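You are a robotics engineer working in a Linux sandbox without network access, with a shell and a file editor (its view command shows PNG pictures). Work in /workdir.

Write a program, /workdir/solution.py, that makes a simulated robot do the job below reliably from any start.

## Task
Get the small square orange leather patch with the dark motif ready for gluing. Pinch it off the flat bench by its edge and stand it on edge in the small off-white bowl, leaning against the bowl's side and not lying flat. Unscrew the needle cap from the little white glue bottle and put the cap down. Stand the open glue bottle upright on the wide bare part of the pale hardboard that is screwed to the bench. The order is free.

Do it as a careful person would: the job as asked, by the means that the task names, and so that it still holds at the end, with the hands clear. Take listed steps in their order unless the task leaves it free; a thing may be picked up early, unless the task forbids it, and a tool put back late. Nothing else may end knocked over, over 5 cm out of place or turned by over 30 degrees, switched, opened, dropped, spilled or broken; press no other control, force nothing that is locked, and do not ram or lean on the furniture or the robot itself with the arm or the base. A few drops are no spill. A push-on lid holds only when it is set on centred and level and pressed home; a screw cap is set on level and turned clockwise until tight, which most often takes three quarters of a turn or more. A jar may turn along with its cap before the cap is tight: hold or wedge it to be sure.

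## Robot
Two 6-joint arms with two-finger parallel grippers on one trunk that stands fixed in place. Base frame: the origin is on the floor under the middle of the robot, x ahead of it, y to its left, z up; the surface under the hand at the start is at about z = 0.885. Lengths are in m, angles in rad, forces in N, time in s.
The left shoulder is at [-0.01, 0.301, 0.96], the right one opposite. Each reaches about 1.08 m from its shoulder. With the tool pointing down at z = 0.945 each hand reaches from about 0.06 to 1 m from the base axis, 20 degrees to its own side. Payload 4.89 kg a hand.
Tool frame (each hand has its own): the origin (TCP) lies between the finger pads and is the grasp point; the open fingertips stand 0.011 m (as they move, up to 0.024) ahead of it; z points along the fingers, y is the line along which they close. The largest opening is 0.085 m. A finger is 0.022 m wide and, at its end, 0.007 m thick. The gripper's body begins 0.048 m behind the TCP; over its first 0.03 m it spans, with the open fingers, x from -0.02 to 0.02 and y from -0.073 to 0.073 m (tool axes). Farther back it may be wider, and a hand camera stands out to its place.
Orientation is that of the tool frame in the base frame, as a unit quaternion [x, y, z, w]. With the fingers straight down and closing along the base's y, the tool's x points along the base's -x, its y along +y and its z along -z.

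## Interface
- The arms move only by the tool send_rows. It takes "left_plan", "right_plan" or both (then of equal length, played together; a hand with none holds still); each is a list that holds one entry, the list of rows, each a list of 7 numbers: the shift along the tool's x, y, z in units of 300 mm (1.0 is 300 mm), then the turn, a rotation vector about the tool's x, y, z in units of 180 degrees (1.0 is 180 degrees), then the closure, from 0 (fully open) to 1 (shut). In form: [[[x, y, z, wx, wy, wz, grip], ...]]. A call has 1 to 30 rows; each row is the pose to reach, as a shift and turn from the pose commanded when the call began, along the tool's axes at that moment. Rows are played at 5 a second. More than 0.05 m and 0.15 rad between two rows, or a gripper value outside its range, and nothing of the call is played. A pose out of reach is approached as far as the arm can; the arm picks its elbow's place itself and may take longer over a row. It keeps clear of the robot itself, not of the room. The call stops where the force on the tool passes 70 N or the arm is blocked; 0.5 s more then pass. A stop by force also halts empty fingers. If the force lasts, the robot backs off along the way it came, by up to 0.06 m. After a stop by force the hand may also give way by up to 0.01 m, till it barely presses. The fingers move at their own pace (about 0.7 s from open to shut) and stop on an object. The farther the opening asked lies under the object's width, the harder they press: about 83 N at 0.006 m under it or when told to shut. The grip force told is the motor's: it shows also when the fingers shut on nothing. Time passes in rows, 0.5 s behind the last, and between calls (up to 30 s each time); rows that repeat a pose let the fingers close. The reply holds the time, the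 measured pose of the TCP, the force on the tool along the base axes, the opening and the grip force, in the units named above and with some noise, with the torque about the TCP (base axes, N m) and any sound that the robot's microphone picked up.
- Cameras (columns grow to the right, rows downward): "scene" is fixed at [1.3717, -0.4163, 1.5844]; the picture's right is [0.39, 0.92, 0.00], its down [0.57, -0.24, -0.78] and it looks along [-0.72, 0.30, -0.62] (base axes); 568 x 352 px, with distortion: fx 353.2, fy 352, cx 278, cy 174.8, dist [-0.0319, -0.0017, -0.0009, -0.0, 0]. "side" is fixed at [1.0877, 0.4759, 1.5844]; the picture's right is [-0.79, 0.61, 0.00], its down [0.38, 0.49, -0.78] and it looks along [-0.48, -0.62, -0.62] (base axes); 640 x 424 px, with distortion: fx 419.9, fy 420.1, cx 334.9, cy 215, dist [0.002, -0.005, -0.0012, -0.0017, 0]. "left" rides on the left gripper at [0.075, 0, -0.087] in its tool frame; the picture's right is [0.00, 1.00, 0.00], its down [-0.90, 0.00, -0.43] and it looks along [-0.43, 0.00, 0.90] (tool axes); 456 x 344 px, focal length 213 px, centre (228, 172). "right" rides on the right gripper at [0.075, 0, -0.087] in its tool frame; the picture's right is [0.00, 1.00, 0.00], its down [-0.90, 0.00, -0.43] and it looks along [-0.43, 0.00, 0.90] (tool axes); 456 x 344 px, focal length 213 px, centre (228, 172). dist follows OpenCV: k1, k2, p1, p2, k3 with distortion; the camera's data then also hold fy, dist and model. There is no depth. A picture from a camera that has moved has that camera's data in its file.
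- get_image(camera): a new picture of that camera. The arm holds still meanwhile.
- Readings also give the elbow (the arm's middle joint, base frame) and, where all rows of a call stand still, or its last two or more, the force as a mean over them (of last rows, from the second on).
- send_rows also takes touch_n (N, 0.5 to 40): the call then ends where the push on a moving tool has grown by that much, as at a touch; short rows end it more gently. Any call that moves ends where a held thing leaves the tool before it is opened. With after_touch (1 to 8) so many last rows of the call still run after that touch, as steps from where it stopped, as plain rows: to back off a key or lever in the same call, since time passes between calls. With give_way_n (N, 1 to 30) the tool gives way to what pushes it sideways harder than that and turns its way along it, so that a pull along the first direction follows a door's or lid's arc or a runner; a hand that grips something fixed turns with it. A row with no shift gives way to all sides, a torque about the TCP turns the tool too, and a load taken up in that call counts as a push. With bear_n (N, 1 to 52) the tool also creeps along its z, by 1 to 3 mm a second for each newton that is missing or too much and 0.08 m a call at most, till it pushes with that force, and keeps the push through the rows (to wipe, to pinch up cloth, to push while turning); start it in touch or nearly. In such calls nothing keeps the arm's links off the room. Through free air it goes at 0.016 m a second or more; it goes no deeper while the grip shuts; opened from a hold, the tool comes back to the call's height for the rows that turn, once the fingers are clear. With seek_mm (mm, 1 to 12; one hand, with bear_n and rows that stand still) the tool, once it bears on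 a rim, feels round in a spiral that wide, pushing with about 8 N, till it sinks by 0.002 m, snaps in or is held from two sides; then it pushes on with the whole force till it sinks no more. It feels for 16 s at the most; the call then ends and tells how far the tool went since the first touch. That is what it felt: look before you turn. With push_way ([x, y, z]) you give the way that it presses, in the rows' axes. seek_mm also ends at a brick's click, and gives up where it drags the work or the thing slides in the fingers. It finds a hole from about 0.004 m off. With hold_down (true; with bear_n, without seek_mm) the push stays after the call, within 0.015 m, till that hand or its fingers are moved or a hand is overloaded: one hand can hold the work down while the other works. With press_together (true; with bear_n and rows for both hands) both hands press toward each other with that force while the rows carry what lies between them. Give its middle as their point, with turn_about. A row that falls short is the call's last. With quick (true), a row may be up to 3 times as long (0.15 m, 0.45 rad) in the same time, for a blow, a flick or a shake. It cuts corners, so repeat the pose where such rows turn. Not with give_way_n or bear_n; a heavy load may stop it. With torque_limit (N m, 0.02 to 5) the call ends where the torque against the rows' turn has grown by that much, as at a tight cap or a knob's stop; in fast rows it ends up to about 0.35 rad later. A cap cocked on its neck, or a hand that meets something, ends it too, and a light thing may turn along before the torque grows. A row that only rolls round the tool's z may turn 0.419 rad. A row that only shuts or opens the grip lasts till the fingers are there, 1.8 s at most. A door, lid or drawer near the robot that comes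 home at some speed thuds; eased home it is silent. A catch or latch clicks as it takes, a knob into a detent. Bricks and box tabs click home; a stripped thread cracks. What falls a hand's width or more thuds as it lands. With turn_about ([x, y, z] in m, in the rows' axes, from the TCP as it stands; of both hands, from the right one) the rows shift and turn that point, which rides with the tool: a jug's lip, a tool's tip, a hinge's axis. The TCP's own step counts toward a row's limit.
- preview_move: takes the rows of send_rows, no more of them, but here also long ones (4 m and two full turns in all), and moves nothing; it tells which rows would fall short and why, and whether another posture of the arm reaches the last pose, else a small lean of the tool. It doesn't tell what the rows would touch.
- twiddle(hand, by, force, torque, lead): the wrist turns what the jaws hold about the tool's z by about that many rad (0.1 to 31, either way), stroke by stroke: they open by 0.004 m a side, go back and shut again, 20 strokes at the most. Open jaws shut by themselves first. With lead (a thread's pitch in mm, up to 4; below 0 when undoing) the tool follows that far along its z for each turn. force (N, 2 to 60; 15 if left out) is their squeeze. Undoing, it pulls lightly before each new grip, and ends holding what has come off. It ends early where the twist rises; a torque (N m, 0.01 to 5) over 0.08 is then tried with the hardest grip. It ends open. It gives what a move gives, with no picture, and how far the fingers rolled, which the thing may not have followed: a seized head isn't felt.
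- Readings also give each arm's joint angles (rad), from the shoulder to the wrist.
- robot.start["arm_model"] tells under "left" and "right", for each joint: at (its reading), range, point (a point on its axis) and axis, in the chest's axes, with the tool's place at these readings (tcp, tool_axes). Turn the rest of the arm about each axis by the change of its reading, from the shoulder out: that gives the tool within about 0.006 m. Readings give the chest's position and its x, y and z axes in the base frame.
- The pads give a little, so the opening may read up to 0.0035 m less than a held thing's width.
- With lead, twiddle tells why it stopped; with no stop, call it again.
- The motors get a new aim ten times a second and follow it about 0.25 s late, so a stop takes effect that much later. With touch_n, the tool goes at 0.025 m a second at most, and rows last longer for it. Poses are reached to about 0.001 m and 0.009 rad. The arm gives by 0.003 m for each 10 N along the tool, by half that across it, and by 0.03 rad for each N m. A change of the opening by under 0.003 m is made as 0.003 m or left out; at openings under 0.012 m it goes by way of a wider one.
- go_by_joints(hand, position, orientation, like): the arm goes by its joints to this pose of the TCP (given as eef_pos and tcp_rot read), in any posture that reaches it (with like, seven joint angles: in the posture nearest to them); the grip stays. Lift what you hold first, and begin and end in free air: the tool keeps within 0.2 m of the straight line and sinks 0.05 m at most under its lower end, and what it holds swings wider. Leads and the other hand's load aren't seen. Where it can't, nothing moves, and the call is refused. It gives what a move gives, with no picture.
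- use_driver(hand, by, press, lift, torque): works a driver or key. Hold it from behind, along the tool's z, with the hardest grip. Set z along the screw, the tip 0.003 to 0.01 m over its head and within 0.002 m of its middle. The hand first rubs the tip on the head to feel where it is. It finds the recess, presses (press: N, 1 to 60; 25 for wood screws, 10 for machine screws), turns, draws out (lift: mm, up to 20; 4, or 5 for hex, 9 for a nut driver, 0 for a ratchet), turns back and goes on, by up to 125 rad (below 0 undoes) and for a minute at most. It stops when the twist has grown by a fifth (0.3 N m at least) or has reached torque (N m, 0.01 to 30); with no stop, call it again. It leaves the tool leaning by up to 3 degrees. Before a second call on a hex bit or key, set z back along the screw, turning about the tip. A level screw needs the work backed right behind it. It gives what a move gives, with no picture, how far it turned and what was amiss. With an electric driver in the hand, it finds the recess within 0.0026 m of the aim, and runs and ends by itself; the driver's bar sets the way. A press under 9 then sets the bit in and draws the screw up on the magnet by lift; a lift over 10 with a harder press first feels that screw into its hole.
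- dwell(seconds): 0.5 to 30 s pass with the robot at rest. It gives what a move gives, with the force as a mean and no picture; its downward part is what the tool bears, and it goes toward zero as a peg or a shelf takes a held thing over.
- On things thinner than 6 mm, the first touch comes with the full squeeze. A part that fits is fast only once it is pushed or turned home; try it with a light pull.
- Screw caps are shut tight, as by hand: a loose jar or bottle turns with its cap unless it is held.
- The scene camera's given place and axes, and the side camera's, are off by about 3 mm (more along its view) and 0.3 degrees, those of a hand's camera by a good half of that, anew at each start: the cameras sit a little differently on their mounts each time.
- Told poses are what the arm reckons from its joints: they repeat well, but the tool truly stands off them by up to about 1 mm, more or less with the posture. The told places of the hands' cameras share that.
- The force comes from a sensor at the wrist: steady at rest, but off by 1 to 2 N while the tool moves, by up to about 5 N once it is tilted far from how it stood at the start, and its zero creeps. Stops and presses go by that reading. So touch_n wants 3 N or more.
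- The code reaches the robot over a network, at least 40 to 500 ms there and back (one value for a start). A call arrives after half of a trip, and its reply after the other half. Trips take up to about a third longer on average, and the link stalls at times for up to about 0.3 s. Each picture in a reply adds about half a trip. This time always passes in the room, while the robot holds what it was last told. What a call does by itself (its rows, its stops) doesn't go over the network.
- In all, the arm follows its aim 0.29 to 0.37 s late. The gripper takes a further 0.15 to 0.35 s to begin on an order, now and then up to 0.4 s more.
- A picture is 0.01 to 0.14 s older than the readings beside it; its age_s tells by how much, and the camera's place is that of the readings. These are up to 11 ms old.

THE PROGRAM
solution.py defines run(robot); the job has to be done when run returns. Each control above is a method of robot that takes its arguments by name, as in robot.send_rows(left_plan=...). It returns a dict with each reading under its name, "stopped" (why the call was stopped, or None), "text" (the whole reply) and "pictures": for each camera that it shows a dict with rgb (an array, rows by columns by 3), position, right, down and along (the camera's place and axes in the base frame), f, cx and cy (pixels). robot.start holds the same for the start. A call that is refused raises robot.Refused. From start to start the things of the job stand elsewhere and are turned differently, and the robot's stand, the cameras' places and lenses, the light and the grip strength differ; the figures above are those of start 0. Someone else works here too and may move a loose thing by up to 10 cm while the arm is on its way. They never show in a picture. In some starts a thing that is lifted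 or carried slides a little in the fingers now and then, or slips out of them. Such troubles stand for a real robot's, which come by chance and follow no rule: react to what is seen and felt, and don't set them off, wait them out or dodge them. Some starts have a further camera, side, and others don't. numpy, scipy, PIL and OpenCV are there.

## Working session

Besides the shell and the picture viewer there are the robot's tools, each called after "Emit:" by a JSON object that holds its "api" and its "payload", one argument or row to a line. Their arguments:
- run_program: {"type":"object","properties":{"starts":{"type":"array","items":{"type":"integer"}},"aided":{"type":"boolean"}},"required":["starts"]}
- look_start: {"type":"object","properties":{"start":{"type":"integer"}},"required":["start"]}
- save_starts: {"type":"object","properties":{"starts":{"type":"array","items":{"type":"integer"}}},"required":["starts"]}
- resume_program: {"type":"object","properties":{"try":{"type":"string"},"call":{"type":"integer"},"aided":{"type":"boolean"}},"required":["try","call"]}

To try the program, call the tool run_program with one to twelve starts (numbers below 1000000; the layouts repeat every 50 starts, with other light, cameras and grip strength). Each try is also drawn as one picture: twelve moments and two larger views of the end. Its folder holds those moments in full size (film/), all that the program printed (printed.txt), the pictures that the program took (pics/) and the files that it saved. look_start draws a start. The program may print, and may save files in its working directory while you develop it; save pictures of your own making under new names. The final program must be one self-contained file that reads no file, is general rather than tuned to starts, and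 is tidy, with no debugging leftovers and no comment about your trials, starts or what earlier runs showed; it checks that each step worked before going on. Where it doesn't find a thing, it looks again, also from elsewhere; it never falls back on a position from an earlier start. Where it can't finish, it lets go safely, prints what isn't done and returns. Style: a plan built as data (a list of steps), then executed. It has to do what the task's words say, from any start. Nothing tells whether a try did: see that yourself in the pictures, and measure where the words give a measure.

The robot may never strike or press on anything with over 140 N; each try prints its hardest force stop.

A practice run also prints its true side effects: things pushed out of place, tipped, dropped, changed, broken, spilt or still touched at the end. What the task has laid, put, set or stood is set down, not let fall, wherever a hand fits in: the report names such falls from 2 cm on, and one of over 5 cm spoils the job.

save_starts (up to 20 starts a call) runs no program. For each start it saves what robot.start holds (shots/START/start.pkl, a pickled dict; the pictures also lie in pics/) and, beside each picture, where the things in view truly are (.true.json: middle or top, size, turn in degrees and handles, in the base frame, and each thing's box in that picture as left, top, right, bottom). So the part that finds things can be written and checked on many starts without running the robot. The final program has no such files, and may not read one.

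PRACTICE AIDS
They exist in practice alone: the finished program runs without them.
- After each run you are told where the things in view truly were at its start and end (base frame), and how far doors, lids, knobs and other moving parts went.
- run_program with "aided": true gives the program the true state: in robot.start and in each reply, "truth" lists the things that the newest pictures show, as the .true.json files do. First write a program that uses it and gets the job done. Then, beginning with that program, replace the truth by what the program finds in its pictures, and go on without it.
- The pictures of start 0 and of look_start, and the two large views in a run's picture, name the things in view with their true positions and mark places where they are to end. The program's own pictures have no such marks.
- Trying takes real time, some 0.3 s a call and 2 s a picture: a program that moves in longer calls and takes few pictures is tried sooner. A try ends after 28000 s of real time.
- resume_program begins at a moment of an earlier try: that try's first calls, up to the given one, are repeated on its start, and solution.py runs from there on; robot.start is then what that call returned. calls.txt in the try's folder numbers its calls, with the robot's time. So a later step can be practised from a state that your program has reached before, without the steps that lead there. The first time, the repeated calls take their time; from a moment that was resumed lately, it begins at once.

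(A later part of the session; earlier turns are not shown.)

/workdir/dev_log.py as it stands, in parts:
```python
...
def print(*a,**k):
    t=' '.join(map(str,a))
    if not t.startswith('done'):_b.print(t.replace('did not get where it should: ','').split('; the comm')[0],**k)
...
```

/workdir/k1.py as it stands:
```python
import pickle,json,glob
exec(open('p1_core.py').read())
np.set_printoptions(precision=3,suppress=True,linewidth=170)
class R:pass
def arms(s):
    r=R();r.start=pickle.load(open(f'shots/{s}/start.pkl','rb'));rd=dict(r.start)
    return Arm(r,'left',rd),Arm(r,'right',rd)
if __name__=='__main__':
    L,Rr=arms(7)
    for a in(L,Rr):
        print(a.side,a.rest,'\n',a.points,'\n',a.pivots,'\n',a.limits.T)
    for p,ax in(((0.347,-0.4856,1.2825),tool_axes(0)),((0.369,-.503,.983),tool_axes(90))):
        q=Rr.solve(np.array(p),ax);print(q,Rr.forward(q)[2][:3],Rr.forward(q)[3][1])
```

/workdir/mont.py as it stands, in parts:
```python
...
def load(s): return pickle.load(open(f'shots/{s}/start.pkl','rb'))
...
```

```bash
cd /workdir && sed -n 520,620p p3_job.py; cat k4.py; cat tl.py; cat mk.sh
```

```text
def tipping_moves(job, bowl):
    """The ways to tip the bowl out over the bare strip from this place, and to bring it back."""
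    moves = []
    for heading in range(0, 360, 15):
        ahead, landing = bowl + flat(heading) * 0.06, bowl + flat(heading) * 0.1
        x, y, _ = landing - job.corner
        if (abs(x - STRIP_MIDDLE) < 0.1 and -0.2 < y < 0.55
                and min(apart(point, landing) for point in np.linspace(bowl, job.bowl_home, 9)) > 0.08):
            stations = [(bowl, 0, 45), (bowl, 0.02, 45), (ahead, 0.02, 45), (ahead, 0.02, -15), (ahead, 0.02, -72),
                        (ahead, 0.035, -72), (bowl, 0.035, 45), (bowl, 0, 45)]
            moves += bowl_moves(job, heading, stations, cost=0.1 * abs(x - STRIP_MIDDLE))
    return moves


def empty_bowl(job):
    """No finger fits behind a patch that has slid flat in the bowl: tip it out, low over the
    bare bench. Where the arm has no room for that, the bowl is first moved towards the middle."""
    if not job.bowl_filled:
        return
    if job.bowl_home is None:
        job.bowl_home = job.bowl
    middle = vec(job.corner[0] + STRIP_MIDDLE + 0.03, -0.08, BOWL_RIM_Z)
    places = np.linspace(job.bowl, middle, int(apart(job.bowl, middle) / 0.05) + 2)
    place = next((place for place in places if tipping_moves(job, place)), None)
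    if place is None:
        raise Trouble("there is no room to tip the patch out of the bowl")
    if apart(place, job.bowl) > 0:
        shift_bowl(job, place)
    move_bowl(job, tipping_moves(job, job.bowl) or tipping_moves(job, place))
    job.bowl_filled = leather_in_bowl(look_into_bowl(job), job.bowl)
    if job.bowl_filled:
        raise Trouble("the patch is still in the bowl")


def put_bowl_back(job):
    if job.bowl_home is not None and job.bowl is not None:
        if apart(job.bowl, job.bowl_home) > 0.02:
            shift_bowl(job, job.bowl_home)
        job.bowl_home = None


# ---------------------------------------------------------------- the plan

# A goal's steps are run, from the first one again after a mishap, until its check passes.
Goal = namedtuple("Goal", "wording needs steps check tries")

BENCH = Goal("find the bare part of the hardboard", None,
             [check_cameras, find_spot], spot_is_known, 2)
BOTTLE = Goal("stand the glue bottle on the hardboard", BENCH,
              [locate_bottle, pick_bottle, stand_bottle], bottle_is_on_board, 5)
CAP = Goal("unscrew the cap", BOTTLE,
           [hold_bottle, unscrew_cap, put_cap_down, release_bottle], bottle_is_open, 3)
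CAP_DOWN = Goal("put the cap down without letting it fall", CAP, [], cap_was_set_down, 1)
PATCH = Goal("lean the patch in the bowl", BENCH,
             [empty_bowl, put_bowl_back, survey, pinch_patch, carry_patch, lean_patch], patch_leans, 8)
PLAN = [BENCH, BOTTLE, CAP, CAP_DOWN, PATCH]
LEAVING = [put_bowl_back, park_arms]


def attempt(job, action):
    """What the action returns; after a mishap of any kind the hands let go and the answer is False."""
    try:
        return action(job)
    except Exception as trouble:
        print(f"{action.__name__}: {trouble}")
    for arm in job.arms:
        try:
            arm.let_go()
        except Trouble as trouble:
            print(f"letting go: {trouble}")
    return False


def reach(job, goal):
    for _ in range(goal.tries):
        for step in goal.steps:
            if attempt(job, step) is False:
                break
        if attempt(job, goal.check):
            return True
    return False


def run(robot):
    """Work through the plan, then go over it once more, since a later step may have undone an earlier one."""
    job, done = Job(robot), {}
    for review in (False, True):
        for goal in PLAN:
            ready = goal.needs is None or done[goal.needs.wording]
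            done[goal.wording] = ready and (review and attempt(job, goal.check) or reach(job, goal))
    for step in LEAVING:
        attempt(job, step)
    for wording, finished in done.items():
        print(f"{'done' if finished else 'NOT DONE'}: {wording}")
from k1 import *
exec(open('p2_vision.py').read());exec(open('p3_job.py').read())
def setup(s):
    T={}
    for f in glob.glob(f'/workdir/shots/{s}/**/*.true.json',recursive=True):
        d=json.load(open(f));d=d if isinstance(d,list) else d.get('things',d)
        for t in d:T[t['name']]=t
    r=R();r.start=pickle.load(open(f'shots/{s}/start.pkl','rb'));job=Job(r);h=T['bare hardboard']
    job.corner=at_height(np.array(h.get('top') or h.get('centre'))+vec(-.17,.10),MAT_Z);job.spot=job.corner+SPOTS[0]
    for a in job.arms:a.bench_edge=job.corner[0]+BENCH_EDGE
    job.bowl=at_height(T['dye dish']['centre'],BOWL_RIM_Z);job.T=T
    return job
if __name__=='__main__':
  for s in (7,18,32):
    job=setup(s);g=job.bowl
    for a in job.arms:
      for tilt,up in((45,0),(25,0),(0,0),(-40,.02),(-72,.02)):
        print(s,a.side[0],'%3d'%tilt,' '.join('%3d'%max(-99,1e3*a.room(g+UP*up,tool_axes(h,tilt),job.obstacles(bowl=False))) for h in range(0,360,15)))
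import json,sys
r=sys.argv[1];a,b=float(sys.argv[2]),float(sys.argv[3]);only=sys.argv[4].split(',') if len(sys.argv)>4 else None
M=json.load(open(f'runs/{r}/moves.json'));L=json.load(open(f'runs/{r}/log.json'))
def sh(x):
    if isinstance(x,list):return [round(y,3) for y in (x[0] if isinstance(x[0],list) else x)]
    return x
ev=[(m[0],m[1][:10],m[3],(m[5] or '')[11:45],[round(x,3) for x in m[6]],m[7],m[8],m[9][2]) for m in M if a<m[0]<b and (only is None or m[1] in only)]
ev+=[(round(l['t'],1),'LOOK',k,l['via'][0][:10],[(f[0].replace('find_','')[:6],sh(f[1])) for f in l['found']]) for k,l in enumerate(L) if a<l['t']<b]
for e in sorted(ev,key=lambda e:e[0]):print(*e)
#!/bin/bash
# ./mk.sh [extra files]  -> solution.py
cd /workdir; python3 - "$@" <<'P'
import sys
open('solution.py','w').write('\n\n\n'.join(open(f).read().strip('\n') for f in ['p1_core.py','p2_vision.py','p3_job.py']+sys.argv[1:])+'\n')
P
python3 -c "import solution"
```

```bash
cd /workdir && grep -l "blocked" runs/*/moves.json runs/*/calls.txt 2>/dev/null | head -50; ls runs/050_start42 runs/050_start42/film; cat dev_log.py
```

```text
runs/030_start7/moves.json
runs/050_start42/moves.json
runs/050_start42:
calls.txt
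film
film.png
log.json
moves.json
pics
printed.txt
solution.py

runs/050_start42/film:
00_0s.png
01_30s.png
02_55s.png
03_96s.png
04_123s.png
05_154s.png
06_196s.png
07_248s.png
08_312s.png
09_431s.png
10_539s.png
11_637s.png


import json as _json, sys as _sys
_LOG=[];_T={};_NOTE=[]
def _look(self):
    r=self.robot.get_image(camera=self.side);f=_sys._getframe(1);names=[]
    while f and len(names)<3:names.append(f.f_code.co_name);f=f.f_back
    _T.pop('needle cap',None)
    for t in r.get('truth',[]):_T[t['name']]=t
    _LOG.append(dict(tag=names[0],via=names,side=self.side,p=self.pose[0].tolist(),R=self.pose[1].tolist(),w=float(self.read('gripper_width')),t=self.readings['t'],mount=self.mount.tolist(),
        found=[],truth={k:_T[k] for k in ('square leather patch','dye dish','glue bottle','needle cap','bare hardboard') if k in _T}))
    return View(r['pictures'][self.side],self.pose,self.read('gripper_width'),self.mount)
Arm.look=_look
def _plain(x):
    if isinstance(x,(tuple,list)):return [_plain(y) for y in x]
    return np.asarray(x).tolist() if x is not None else None
def _wrap(name):
    f=globals()[name]
    def g(*a,**k):
        r=f(*a,**k);_LOG[-1]['found'].append([name,_plain(r),_plain(a[1]) if len(a)>1 else None])
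        if name=='find_leaning_patch':print('lean',None if r is None else round(r[1]),_T.get('square leather patch',{}).get('tilt',''),end=' ')
        return r
    globals()[name]=g
for _n in 'measure_mount find_mat_corner is_bare find_bottle find_held_bottle mouth_is_open find_bowl bowl_is_at find_flat_patch find_held_patch leather_in_bowl find_leaning_patch'.split():_wrap(_n)
_CALLS=[];_send=Arm.send
def _logsend(self,rows,**o):
    s=_send(self,rows,**o);f=_sys._getframe(1)
    while f.f_code.co_name in('move','go','shift','travel','touch_down','jaws','park','grasp','release'):f=f.f_back
    _CALLS.append([round(self.readings['t'],1),f.f_code.co_name,f.f_lineno,self.side[0],len(rows),s,self.pose[0].round(4).tolist(),float(self.read('gripper_width')),float(self.read('gripper_force')),self.read('contact_force').tolist()])
    return s
Arm.send=_logsend
_run=run
import builtins as _b
def print(*a,**k):
    t=' '.join(map(str,a))
    if not t.startswith('done'):_b.print(t.replace('did not get where it should: ','').split('; the comm')[0],**k)
def run(robot):
    try:_run(robot)
    finally:_json.dump(_LOG,open('log.json','w'));_json.dump(_CALLS,open('moves.json','w'))
```

```bash
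cd /workdir; python3 - <<'P'
import json
for r in ('030_start7','050_start42'):
    for m in json.load(open(f'runs/{r}/moves.json')):
        if m[5] and 'blocked' in m[5]: print(r,m)
P
python3 tl.py 050_start42 225 330; cat k1.py; cat runs/050_start42/printed.txt
```

```text
030_start7 [310.0, 'hover_by_bowl', 1033, 'r', 24, 'stopped in row 24 (right hand): the arm was blocked (hand on something outside); the commanded pose is now the measured one', [0.3688, -0.5023, 0.9806], 0.042, 7.2, [-0.5, -0.4, -0.4]]
030_start7 [316.0, 'hover_by_bowl', 1033, 'r', 2, 'stopped in row 2 (right hand): the arm was blocked (upper arm on something outside); the commanded pose is now the measured one', [0.3693, -0.5031, 0.9833], 0.042, 7.2, [-0.4, -0.8, 0.0]]
030_start7 [317.1, 'let_go', 277, 'r', 24, 'stopped in row 2 (right hand): the arm was blocked (upper arm on something outside); the commanded pose is now the measured one', [0.3692, -0.5031, 0.9837], 0.042, 7.5, [-0.4, -0.6, -0.1]]
030_start7 [318.3, 'let_go', 277, 'r', 24, 'stopped in row 2 (right hand): the arm was blocked (upper arm on something outside); the commanded pose is now the measured one', [0.369, -0.5023, 0.9839], 0.042, 6.9, [-0.2, -0.7, -0.4]]
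030_start7 [322.5, 'look_into_bowl', 1093, 'r', 2, 'stopped in row 2 (right hand): the arm was blocked (upper arm on something outside); the commanded pose is now the measured one', [0.3692, -0.5048, 0.9992], 0.042, 7.3, [0.0, -0.3, -0.1]]
030_start7 [323.6, 'look_into_bowl', 1093, 'r', 2, 'stopped in row 2 (right hand): the arm was blocked (upper arm on something outside); the commanded pose is now the measured one', [0.3692, -0.5075, 0.9988], 0.042, 7.5, [0.0, -0.5, -0.1]]
030_start7 [325.4, 'let_go', 277, 'r', 24, 'stopped in row 2 (right hand): the arm was blocked (upper arm on something outside); the commanded pose is now the measured one', [0.3694, -0.5067, 0.9987], 0.042, 6.9, [-0.2, -0.3, -0.1]]
030_start7 [327.4, 'let_go', 277, 'r', 24, 'stopped in row 2 (right hand): the arm was blocked (upper arm on something outside); the commanded pose is now the measured one', [0.3694, -0.5061, 0.9992], 0.042, 7.5, [0.0, -0.2, -0.3]]
030_start7 [328.4, 'lookouts', 728, 'r', 3, 'stopped in row 2 (right hand): the arm was blocked (upper arm on something outside); the commanded pose is now the measured one', [0.3693, -0.5059, 0.999], 0.042, 7.6, [-0.1, -0.2, -0.2]]
030_start7 [333.1, 'lookouts', 728, 'r', 19, 'stopped in row 4 (right hand): the arm was blocked (hand on something outside); the commanded pose is now the measured one', [0.3688, -0.5002, 1.0457], 0.042, 7.0, [-0.3, -0.5, -0.1]]
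030_start7 [358.9, 'lookouts', 728, 'r', 16, 'stopped in row 14 (right hand): the arm was blocked (upper arm on something outside); the commanded pose is now the measured one', [0.3467, -0.4856, 1.2825], 0.042, 7.6, [-0.2, -0.5, -0.4]]
030_start7 [359.9, 'lookouts', 728, 'r', 3, 'stopped in row 2 (right hand): the arm was blocked (upper arm on something outside); the commanded pose is now the measured one', [0.3465, -0.4877, 1.2826], 0.042, 7.5, [-0.2, -0.3, -0.2]]
030_start7 [362.4, 'let_go', 277, 'r', 22, 'stopped in row 2 (right hand): the arm was blocked (upper arm on something outside); the commanded pose is now the measured one', [0.3461, -0.4852, 1.2839], 0.042, 7.4, [-0.2, -0.4, -0.3]]
030_start7 [363.4, 'let_go', 277, 'r', 22, 'stopped in row 2 (right hand): the arm was blocked (upper arm on something outside); the commanded pose is now the measured one', [0.3461, -0.4843, 1.2835], 0.042, 7.9, [-0.1, -0.4, -0.3]]
030_start7 [391.2, 'lookouts', 728, 'r', 16, 'stopped in row 14 (right hand): the arm was blocked (upper arm on something outside); the commanded pose is now the measured one', [0.35, -0.4855, 1.2787], 0.042, 8.0, [0.2, -0.3, -0.5]]
030_start7 [393.3, 'lookouts', 728, 'r', 3, 'stopped in row 2 (right hand): the arm was blocked (upper arm on something outside); the commanded pose is now the measured one', [0.3494, -0.4887, 1.2791], 0.042, 7.3, [-0.4, -0.1, -0.2]]
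030_start7 [394.3, 'let_go', 277, 'r', 22, 'stopped in row 2 (right hand): the arm was blocked (upper arm on something outside); the commanded pose is now the measured one', [0.3493, -0.4884, 1.2786], 0.042, 7.4, [-0.3, -0.4, -0.1]]
030_start7 [395.3, 'let_go', 277, 'r', 22, 'stopped in row 2 (right hand): the arm was blocked (upper arm on something outside); the commanded pose is now the measured one', [0.3482, -0.4869, 1.278], 0.042, 8.2, [-0.2, -0.3, 0.0]]
030_start7 [423.1, 'lookouts', 728, 'r', 16, 'stopped in row 14 (right hand): the arm was blocked (hand on something outside); the commanded pose is now the measured one', [0.3498, -0.4864, 1.2804], 0.042, 7.1, [-0.3, -0.7, -0.4]]
030_start7 [424.1, 'lookouts', 728, 'r', 3, 'stopped in row 2 (right hand): the arm was blocked (upper arm on something outside); the commanded pose is now the measured one', [0.3492, -0.4898, 1.2811], 0.042, 7.2, [-0.3, 0.0, -0.4]]
030_start7 [426.5, 'let_go', 277, 'r', 22, 'stopped in row 2 (right hand): the arm was blocked (upper arm on something outside); the commanded pose is now the measured one', [0.3494, -0.4898, 1.2808], 0.042, 7.1, [0.0, -0.2, -0.2]]
030_start7 [427.5, 'let_go', 277, 'r', 22, 'stopped in row 2 (right hand): the arm was blocked (upper arm on something outside); the commanded pose is now the measured one', [0.3497, -0.4899, 1.2801], 0.042, 7.3, [-0.1, -0.3, -0.2]]
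030_start7 [455.1, 'lookouts', 728, 'r', 16, 'stopped in row 14 (right hand): the arm was blocked (upper arm on something outside); the commanded pose is now the measured one', [0.3514, -0.487, 1.2812], 0.042, 7.5, [-0.4, 0.0, -0.2]]
030_start7 [456.1, 'lookouts', 728, 'r', 3, 'stopped in row 2 (right hand): the arm was blocked (upper arm on something outside); the commanded pose is now the measured one', [0.3504, -0.4916, 1.2813], 0.042, 7.5, [-0.2, -0.4, 0.0]]
030_start7 [458.5, 'let_go', 277, 'r', 22, 'stopped in row 2 (right hand): the arm was blocked (upper arm on something outside); the commanded pose is now the measured one', [0.3506, -0.4914, 1.2813], 0.042, 7.9, [-0.1, -0.5, -0.1]]
030_start7 [459.5, 'let_go', 277, 'r', 22, 'stopped in row 2 (right hand): the arm was blocked (upper arm on something outside); the commanded pose is now the measured one', [0.3508, -0.4913, 1.2812], 0.042, 7.4, [-0.2, -0.4, -0.1]]
030_start7 [487.3, 'lookouts', 728, 'r', 16, 'stopped in row 14 (right hand): the arm was blocked (hand on something outside); the commanded pose is now the measured one', [0.3509, -0.4881, 1.2806], 0.042, 6.9, [-0.1, -0.6, -0.2]]
030_start7 [489.7, 'lookouts', 728, 'r', 3, 'stopped in row 2 (right hand): the arm was blocked (upper arm on something outside); the commanded pose is now the measured one', [0.3497, -0.4908, 1.2825], 0.042, 7.1, [-0.1, -0.1, -0.1]]
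030_start7 [491.3, 'let_go', 277, 'r', 22, 'stopped in row 2 (right hand): the arm was blocked (upper arm on something outside); the commanded pose is now the measured one', [0.3492, -0.4902, 1.2823], 0.042, 7.7, [0.1, -0.4, 0.0]]
030_start7 [492.3, 'let_go', 277, 'r', 22, 'stopped in row 2 (right hand): the arm was blocked (upper arm on something outside); the commanded pose is now the measured one', [0.3493, -0.4897, 1.2816], 0.042, 7.1, [0.1, -0.4, -0.2]]
030_start7 [520.6, 'lookouts', 728, 'r', 16, 'stopped in row 14 (right hand): the arm was blocked (upper arm on something outside); the commanded pose is now the measured one', [0.3496, -0.4865, 1.2803], 0.042, 7.5, [0.0, -0.6, -0.5]]
030_start7 [524.0, 'lookouts', 728, 'r', 3, 'stopped in row 2 (right hand): the arm was blocked (hand on something outside); the commanded pose is now the measured one', [0.3484, -0.4878, 1.2825], 0.042, 7.1, [0.0, -0.3, -0.2]]
030_start7 [525.0, 'let_go', 277, 'r', 22, 'stopped in row 2 (right hand): the arm was blocked (upper arm on something outside); the commanded pose is now the measured one', [0.3486, -0.488, 1.2822], 0.042, 6.7, [-0.2, -0.6, -0.1]]
030_start7 [526.0, 'let_go', 277, 'r', 22, 'stopped in row 2 (right hand): the arm was blocked (upper arm on something outside); the commanded pose is now the measured one', [0.3487, -0.4878, 1.2821], 0.042, 7.6, [-0.3, -0.6, 0.0]]
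030_start7 [553.9, 'lookouts', 728, 'r', 16, 'stopped in row 14 (right hand): the arm was blocked (upper arm on something outside); the commanded pose is now the measured one', [0.351, -0.4872, 1.278], 0.042, 7.0, [-0.1, -0.8, 0.1]]
030_start7 [555.5, 'lookouts', 728, 'r', 3, 'stopped in row 2 (right hand): the arm was blocked (upper arm on something outside); the commanded pose is now the measured one', [0.351, -0.4906, 1.2786], 0.042, 7.4, [-0.3, -0.3, -0.2]]
030_start7 [556.6, 'let_go', 277, 'r', 22, 'stopped in row 2 (right hand): the arm was blocked (upper arm on something outside); the commanded pose is now the measured one', [0.3512, -0.4904, 1.2783], 0.042, 8.3, [-0.3, -0.7, -0.2]]
030_start7 [557.6, 'let_go', 277, 'r', 22, 'stopped in row 2 (right hand): the arm was blocked (upper arm on something outside); the commanded pose is now the measured one', [0.3514, -0.49, 1.2773], 0.042, 7.6, [-0.3, -0.4, 0.0]]
030_start7 [574.2, 'look_into_bowl', 1093, 'r', 14, 'stopped in row 11 (right hand): the arm was blocked (hand on something outside); the commanded pose is now the measured one', [0.3639, -0.4987, 1.0101], 0.042, 7.5, [-0.2, -0.3, -0.4]]
030_start7 [577.6, 'look_into_bowl', 1093, 'r', 7, 'stopped in row 3 (right hand): the arm was blocked (upper arm on something outside); the commanded pose is now the measured one', [0.3589, -0.4978, 1.0089], 0.042, 7.2, [-0.1, -0.2, -0.2]]
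030_start7 [578.7, 'let_go', 277, 'r', 24, 'stopped in row 2 (right hand): the arm was blocked (upper arm on something outside); the commanded pose is now the measured one', [0.3589, -0.4976, 1.0089], 0.042, 6.8, [-0.1, -0.3, -0.2]]
030_start7 [579.7, 'let_go', 277, 'r', 24, 'stopped in row 2 (right hand): the arm was blocked (upper arm on something outside); the commanded pose is now the measured one', [0.3584, -0.497, 1.0084], 0.042, 7.7, [-0.1, -0.3, -0.1]]
030_start7 [583.0, 'lookouts', 728, 'r', 2, 'stopped in row 2 (right hand): the arm was blocked (upper arm on something outside); the commanded pose is now the measured one', [0.3575, -0.4966, 1.038], 0.042, 8.0, [-0.4, -0.5, -0.2]]
030_start7 [584.0, 'lookouts', 728, 'r', 2, 'stopped in row 2 (right hand): the arm was blocked (upper arm on something outside); the commanded pose is now the measured one', [0.3573, -0.4964, 1.0376], 0.042, 7.6, [-0.4, -0.7, -0.2]]
030_start7 [585.1, 'let_go', 277, 'r', 24, 'stopped in row 2 (right hand): the arm was blocked (upper arm on something outside); the commanded pose is now the measured one', [0.3572, -0.4959, 1.0369], 0.042, 7.8, [-0.2, -0.5, -0.2]]
030_start7 [586.1, 'let_go', 277, 'r', 24, 'stopped in row 2 (right hand): the arm was blocked (upper arm on something outside); the commanded pose is now the measured one', [0.3568, -0.4951, 1.0364], 0.042, 8.0, [-0.5, -0.6, 0.2]]
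030_start7 [587.2, 'lookouts', 728, 'r', 20, 'stopped in row 2 (right hand): the arm was blocked (upper arm on something outside); the commanded pose is now the measured one', [0.3569, -0.4949, 1.0363], 0.042, 8.0, [-0.4, -0.7, 0.4]]
030_start7 [588.4, 'lookouts', 728, 'r', 20, 'stopped in row 3 (right hand): the arm was blocked (upper arm on something outside); the commanded pose is now the measured one', [0.3566, -0.4934, 1.0379], 0.042, 8.0, [-0.6, -0.8, -0.3]]
030_start7 [589.4, 'let_go', 277, 'r', 24, 'stopped in row 2 (right hand): the arm was blocked (upper arm on something outside); the commanded pose is now the measured one', [0.3562, -0.4929, 1.0382], 0.042, 7.5, [-0.6, -0.9, 0.1]]
030_start7 [590.5, 'let_go', 277, 'r', 24, 'stopped in row 2 (right hand): the arm was blocked (upper arm on something outside); the commanded pose is now the measured one', [0.356, -0.4924, 1.038], 0.042, 7.7, [-0.4, -0.9, 0.0]]
030_start7 [591.6, 'lookouts', 728, 'r', 19, 'stopped in row 3 (right hand): the arm was blocked (upper arm on something outside); the commanded pose is now the measured one', [0.3558, -0.4914, 1.0398], 0.042, 7.9, [-0.4, -0.7, -0.1]]
030_start7 [616.0, 'lookouts', 728, 'r', 16, 'stopped in row 14 (right hand): the arm was blocked (upper arm on something outside); the commanded pose is now the measured one', [0.3509, -0.4875, 1.2802], 0.042, 7.9, [-0.4, -0.4, 0.0]]
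030_start7 [619.6, 'lookouts', 728, 'r', 3, 'stopped in row 2 (right hand): the arm was blocked (upper arm on something outside); the commanded pose is now the measured one', [0.3485, -0.4887, 1.2825], 0.042, 7.9, [-0.4, -1.1, 0.0]]
030_start7 [620.6, 'let_go', 277, 'r', 22, 'stopped in row 2 (right hand): the arm was blocked (upper arm on something outside); the commanded pose is now the measured one', [0.3483, -0.488, 1.2823], 0.042, 7.6, [-0.1, -0.7, 0.1]]
030_start7 [621.6, 'let_go', 277, 'r', 22, 'stopped in row 2 (right hand): the arm was blocked (upper arm on something outside); the commanded pose is now the measured one', [0.3487, -0.4875, 1.2819], 0.042, 7.4, [0.0, -0.9, 0.3]]
030_start7 [649.4, 'lookouts', 728, 'r', 16, 'stopped in row 14 (right hand): the arm was blocked (hand on something outside); the commanded pose is now the measured one', [0.35, -0.4861, 1.2789], 0.042, 6.6, [-0.3, -0.4, 0.0]]
030_start7 [652.2, 'lookouts', 728, 'r', 3, 'stopped in row 2 (right hand): the arm was blocked (hand on something outside); the commanded pose is now the measured one', [0.3489, -0.4893, 1.2797], 0.042, 7.3, [-0.5, -0.3, -0.1]]
030_start7 [653.2, 'let_go', 277, 'r', 22, 'stopped in row 2 (right hand): the arm was blocked (upper arm on something outside); the commanded pose is now the measured one', [0.3486, -0.4888, 1.2793], 0.042, 7.4, [-0.6, -0.5, -0.2]]
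030_start7 [654.2, 'let_go', 277, 'r', 22, 'stopped in row 2 (right hand): the arm was blocked (upper arm on something outside); the commanded pose is now the measured one', [0.3479, -0.4882, 1.2781], 0.042, 7.6, [-0.1, -0.3, 0.4]]
030_start7 [682.0, 'lookouts', 728, 'r', 16, 'stopped in row 14 (right hand): the arm was blocked (hand on something outside); the commanded pose is now the measured one', [0.3506, -0.4866, 1.2806], 0.042, 7.6, [0.0, -0.3, -0.2]]
030_start7 [684.7, 'lookouts', 728, 'r', 3, 'stopped in row 2 (right hand): the arm was blocked (upper arm on something outside); the commanded pose is now the measured one', [0.3491, -0.4901, 1.2822], 0.042, 7.2, [-0.1, -0.4, -0.2]]
030_start7 [685.7, 'let_go', 277, 'r', 22, 'stopped in row 2 (right hand): the arm was blocked (upper arm on something outside); the commanded pose is now the measured one', [0.3494, -0.4887, 1.2818], 0.042, 7.1, [-0.4, -0.4, 0.0]]
030_start7 [686.8, 'let_go', 277, 'r', 22, 'stopped in row 2 (right hand): the arm was blocked (upper arm on something outside); the commanded pose is now the measured one', [0.3489, -0.4878, 1.281], 0.042, 7.4, [-0.2, -0.7, 0.1]]
030_start7 [714.6, 'lookouts', 728, 'r', 16, 'stopped in row 14 (right hand): the arm was blocked (upper arm on something outside); the commanded pose is now the measured one', [0.3506, -0.4849, 1.2804], 0.042, 8.2, [-0.4, -0.2, -0.2]]
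030_start7 [718.4, 'lookouts', 728, 'r', 3, 'stopped in row 2 (right hand): the arm was blocked (upper arm on something outside); the commanded pose is now the measured one', [0.3492, -0.4875, 1.2824], 0.042, 7.1, [-0.5, -0.3, -0.1]]
030_start7 [719.5, 'let_go', 277, 'r', 22, 'stopped in row 2 (right hand): the arm was blocked (upper arm on something outside); the commanded pose is now the measured one', [0.3488, -0.487, 1.2821], 0.042, 7.4, [-0.4, -0.6, -0.3]]
030_start7 [720.5, 'let_go', 277, 'r', 22, 'stopped in row 2 (right hand): the arm was blocked (upper arm on something outside); the commanded pose is now the measured one', [0.3479, -0.4863, 1.2816], 0.042, 7.4, [-0.6, -0.4, 0.0]]
030_start7 [748.1, 'lookouts', 728, 'r', 16, 'stopped in row 14 (right hand): the arm was blocked (hand on something outside); the commanded pose is now the measured one', [0.35, -0.4867, 1.2801], 0.042, 7.5, [-0.8, -0.9, 0.3]]
030_start7 [750.8, 'lookouts', 728, 'r', 3, 'stopped in row 2 (right hand): the arm was blocked (hand on something outside); the commanded pose is now the measured one', [0.3485, -0.4881, 1.2823], 0.042, 7.4, [-0.1, -0.5, -0.2]]
030_start7 [751.8, 'let_go', 277, 'r', 22, 'stopped in row 2 (right hand): the arm was blocked (upper arm on something outside); the commanded pose is now the measured one', [0.3485, -0.488, 1.2824], 0.042, 7.4, [-0.2, -0.7, -0.1]]
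030_start7 [752.8, 'let_go', 277, 'r', 22, 'stopped in row 2 (right hand): the arm was blocked (upper arm on something outside); the commanded pose is now the measured one', [0.3481, -0.4875, 1.2824], 0.042, 7.3, [-0.1, -0.7, 0.1]]
030_start7 [780.7, 'lookouts', 728, 'r', 16, 'stopped in row 14 (right hand): the arm was blocked (hand on something outside); the commanded pose is now the measured one', [0.3486, -0.4856, 1.2789], 0.042, 7.9, [-0.5, -0.5, 0.2]]
030_start7 [781.8, 'lookouts', 728, 'r', 3, 'stopped in row 2 (right hand): the arm was blocked (upper arm on something outside); the commanded pose is now the measured one', [0.3477, -0.4883, 1.2797], 0.042, 7.4, [-0.6, -0.5, 0.2]]
030_start7 [784.2, 'let_go', 277, 'r', 22, 'stopped in row 2 (right hand): the arm was blocked (upper arm on something outside); the commanded pose is now the measured one', [0.3479, -0.4882, 1.2792], 0.042, 7.7, [-0.7, -0.4, 0.2]]
030_start7 [785.2, 'let_go', 277, 'r', 22, 'stopped in row 2 (right hand): the arm was blocked (upper arm on something outside); the commanded pose is now the measured one', [0.3476, -0.4872, 1.2784], 0.042, 7.6, [-0.6, -0.8, 0.3]]
030_start7 [812.8, 'lookouts', 728, 'r', 16, 'stopped in row 14 (right hand): the arm was blocked (hand on something outside); the commanded pose is now the measured one', [0.348, -0.4851, 1.2804], 0.042, 8.0, [-0.7, -0.9, 0.2]]
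030_start7 [815.6, 'lookouts', 728, 'r', 3, 'stopped in row 2 (right hand): the arm was blocked (upper arm on something outside); the commanded pose is now the measured one', [0.348, -0.4883, 1.281], 0.042, 7.1, [-0.7, -0.8, 0.2]]
030_start7 [816.6, 'let_go', 277, 'r', 22, 'stopped in row 2 (right hand): the arm was blocked (upper arm on something outside); the commanded pose is now the measured one', [0.3483, -0.4885, 1.2808], 0.042, 7.4, [-0.5, -0.7, 0.2]]
030_start7 [817.6, 'let_go', 277, 'r', 22, 'stopped in row 2 (right hand): the arm was blocked (upper arm on something outside); the commanded pose is now the measured one', [0.3483, -0.4877, 1.2811], 0.042, 7.4, [-0.3, -0.8, 0.1]]
050_start42 [311.6, 'pinch_patch', 1067, 'r', 14, 'stopped in row 9 (right hand): the arm was blocked (forearm on something outside); the commanded pose is now the measured one', [0.2891, 0.079, 0.9225], 0.05, 0.1, [-0.7, -2.3, 1.2]]
050_start42 [361.8, 'pinch_patch', 1067, 'r', 13, 'stopped in row 10 (right hand): the arm was blocked (forearm on something outside); the commanded pose is now the measured one', [0.29, 0.0794, 0.9202], 0.05, 0.0, [-1.1, -2.3, 0.4]]
050_start42 [412.3, 'pinch_patch', 1067, 'r', 14, 'stopped in row 11 (right hand): the arm was blocked (forearm on something outside); the commanded pose is now the measured one', [0.2909, 0.0792, 0.9212], 0.05, 0.1, [-1.3, -2.8, 0.7]]
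227.6 unscrew_ca r  [0.587, -0.342, 0.974] 0.0197 42.5 0.3
229.3 cap_comes_ r  [0.587, -0.342, 0.98] 0.0197 42.2 -0.1
231.4 cap_comes_ r  [0.586, -0.342, 0.989] 0.0197 42.6 0.2
234.2 put_cap_do r  [0.666, -0.341, 0.989] 0.0197 42.7 0.4
238.4 put_cap_do r  [0.666, -0.341, 0.922] 0.0197 42.6 -0.1
241.4 put_cap_do r row 12 (right hand): the force on  [0.666, -0.341, 0.913] 0.0197 42.8 0.9
242.8 put_cap_do r  [0.666, -0.341, 0.913] 0.03 0.0 0.1
246.4 put_cap_do r  [0.666, -0.341, 1.052] 0.03 0.2 -0.2
247.7 release_bo l  [0.576, -0.325, 0.916] 0.0459 0.0 0.8
250.9 release_bo l  [0.548, -0.28, 0.961] 0.0459 0.1 0.3
252.3 use l  [0.548, -0.28, 1.04] 0.0459 0.1 0.4
257.8 use l  [0.399, 0.46, 1.199] 0.0459 0.0 -0.4
260.6 bottle_is_ r  [0.626, -0.341, 1.05] 0.03 0.1 0.3
263.6 bottle_is_ r  [0.586, -0.341, 1.048] 0.03 0.1 0.3
263.6 LOOK 22 bottle_is_ []
266.6 bottle_is_ r  [0.587, -0.341, 1.048] 0.03 0.1 0.5
269.5 bottle_is_ r  [0.585, -0.341, 1.047] 0.03 0.0 0.4
269.5 LOOK 23 bottle_is_ []
272.5 bottle_is_ r  [0.586, -0.341, 1.048] 0.03 0.1 0.4
275.5 bottle_is_ r  [0.586, -0.341, 1.048] 0.03 0.0 0.5
275.5 LOOK 24 bottle_is_ [('bottle', [0.587, -0.342, 0.888]), ('bottle', [0.585, -0.344, 0.888]), ('bottle', [0.586, -0.341, 0.888]), ('bottle', [0.589, -0.34, 0.888]), ('mouth_', True), ('mouth_', True), ('mouth_', True)]
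279.4 lookouts r  [0.468, -0.336, 1.164] 0.03 0.0 0.0
283.2 lookouts r  [0.351, -0.33, 1.28] 0.03 0.1 0.2
283.2 LOOK 25 lookouts [('bowl', [0.258, -0.22, 0.92]), ('flat_p', None)]
286.8 use r  [0.4, -0.46, 1.199] 0.03 0.0 0.3
290.1 lookouts l  [0.35, 0.15, 1.281] 0.0459 0.1 -0.3
290.1 LOOK 26 lookouts [('flat_p', [0.289, 0.105, 0.886])]
294.1 use l  [0.4, 0.46, 1.199] 0.0459 0.1 -0.2
295.7 pinch_patc r  [0.4, -0.46, 1.199] 0.05 0.0 0.3
298.8 pinch_patc r  [0.342, -0.191, 1.121] 0.05 0.0 0.6
302.2 pinch_patc r  [0.288, 0.078, 1.039] 0.05 0.0 1.1
304.4 pinch_patc r  [0.288, 0.079, 0.957] 0.05 0.0 1.2
304.4 LOOK 27 look_again [('flat_p', [0.287, 0.108, 0.886])]
307.0 pinch_patc r  [0.285, 0.081, 0.918] 0.05 0.1 1.2
307.0 LOOK 28 look_again [('flat_p', [0.287, 0.108, 0.886])]
308.4 pinch_patc r  [0.285, 0.081, 0.913] 0.05 0.0 1.2
311.6 pinch_patc r row 9 (right hand): the arm was bl [0.289, 0.079, 0.922] 0.05 0.1 1.2
312.8 pinch_patc r  [0.289, 0.079, 0.921] 0.05 0.1 1.2
312.8 LOOK 29 look_again [('flat_p', [0.287, 0.107, 0.886])]
314.4 pinch_patc r  [0.289, 0.079, 0.921] 0.0413 0.0 1.2
315.8 pinch_patc r  [0.289, 0.079, 0.921] 0.0413 0.2 1.2
316.9 let_go r  [0.289, 0.079, 0.921] 0.054 0.0 1.1
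319.9 let_go r  [0.286, 0.03, 0.955] 0.054 0.0 1.1
321.4 look_into_ r  [0.287, 0.03, 1.0] 0.054 0.0 0.6
325.4 look_into_ r  [0.254, -0.245, 1.0] 0.054 0.0 0.5
325.4 LOOK 30 look_into_ [('bowl', [0.259, -0.217, 0.92]), ('leathe', False)]
326.8 lookouts r  [0.254, -0.245, 1.04] 0.054 0.1 0.3
329.8 lookouts r  [0.303, -0.287, 1.159] 0.054 0.0 0.2
import pickle,json,glob
exec(open('p1_core.py').read())
np.set_printoptions(precision=3,suppress=True,linewidth=170)
class R:pass
def arms(s):
    r=R();r.start=pickle.load(open(f'shots/{s}/start.pkl','rb'));rd=dict(r.start)
    return Arm(r,'left',rd),Arm(r,'right',rd)
if __name__=='__main__':
    L,Rr=arms(7)
    for a in(L,Rr):
        print(a.side,a.rest,'\n',a.points,'\n',a.pivots,'\n',a.limits.T)
    for p,ax in(((0.347,-0.4856,1.2825),tool_axes(0)),((0.369,-.503,.983),tool_axes(90))):
        q=Rr.solve(np.array(p),ax);print(q,Rr.forward(q)[2][:3],Rr.forward(q)[3][1])
pinch_patch: the fingers did not catch the patch's edges
pinch_patch: the fingers did not catch the patch's edges
pinch_patch: the fingers did not catch the patch's edges
pinch_patch: the right hand stopped in row 8 (right hand): the held thing left the tool
lean 76  lean 76  
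```

Emit:
{"api": "save_starts", "payload": {
  "starts": [40,41,42,43,44,45,46,47,48,49]
}}

```text
shots/40: start.pkl, pics/000_scene.true.json, pics/000_right.true.json, pics/000_left.true.json, pics/000_side.true.json
shots/41: start.pkl, pics/000_scene.true.json, pics/000_right.true.json, pics/000_left.true.json, pics/000_side.true.json
shots/42: start.pkl, pics/000_scene.true.json, pics/000_right.true.json, pics/000_left.true.json, pics/000_side.true.json
shots/43: start.pkl, pics/000_scene.true.json, pics/000_right.true.json, pics/000_left.true.json, pics/000_side.true.json
shots/44: start.pkl, pics/000_scene.true.json, pics/000_right.true.json, pics/000_left.true.json, pics/000_side.true.json
shots/45: start.pkl, pics/000_scene.true.json, pics/000_right.true.json, pics/000_left.true.json, pics/000_side.true.json
shots/46: start.pkl, pics/000_scene.true.json, pics/000_right.true.json, pics/000_left.true.json, pics/000_side.true.json
shots/47: start.pkl, pics/000_scene.true.json, pics/000_right.true.json, pics/000_left.true.json, pics/000_side.true.json
shots/48: start.pkl, pics/000_scene.true.json, pics/000_right.true.json, pics/000_left.true.json, pics/000_side.true.json
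shots/49: start.pkl, pics/000_scene.true.json, pics/000_right.true.json, pics/000_left.true.json, pics/000_side.true.json
```

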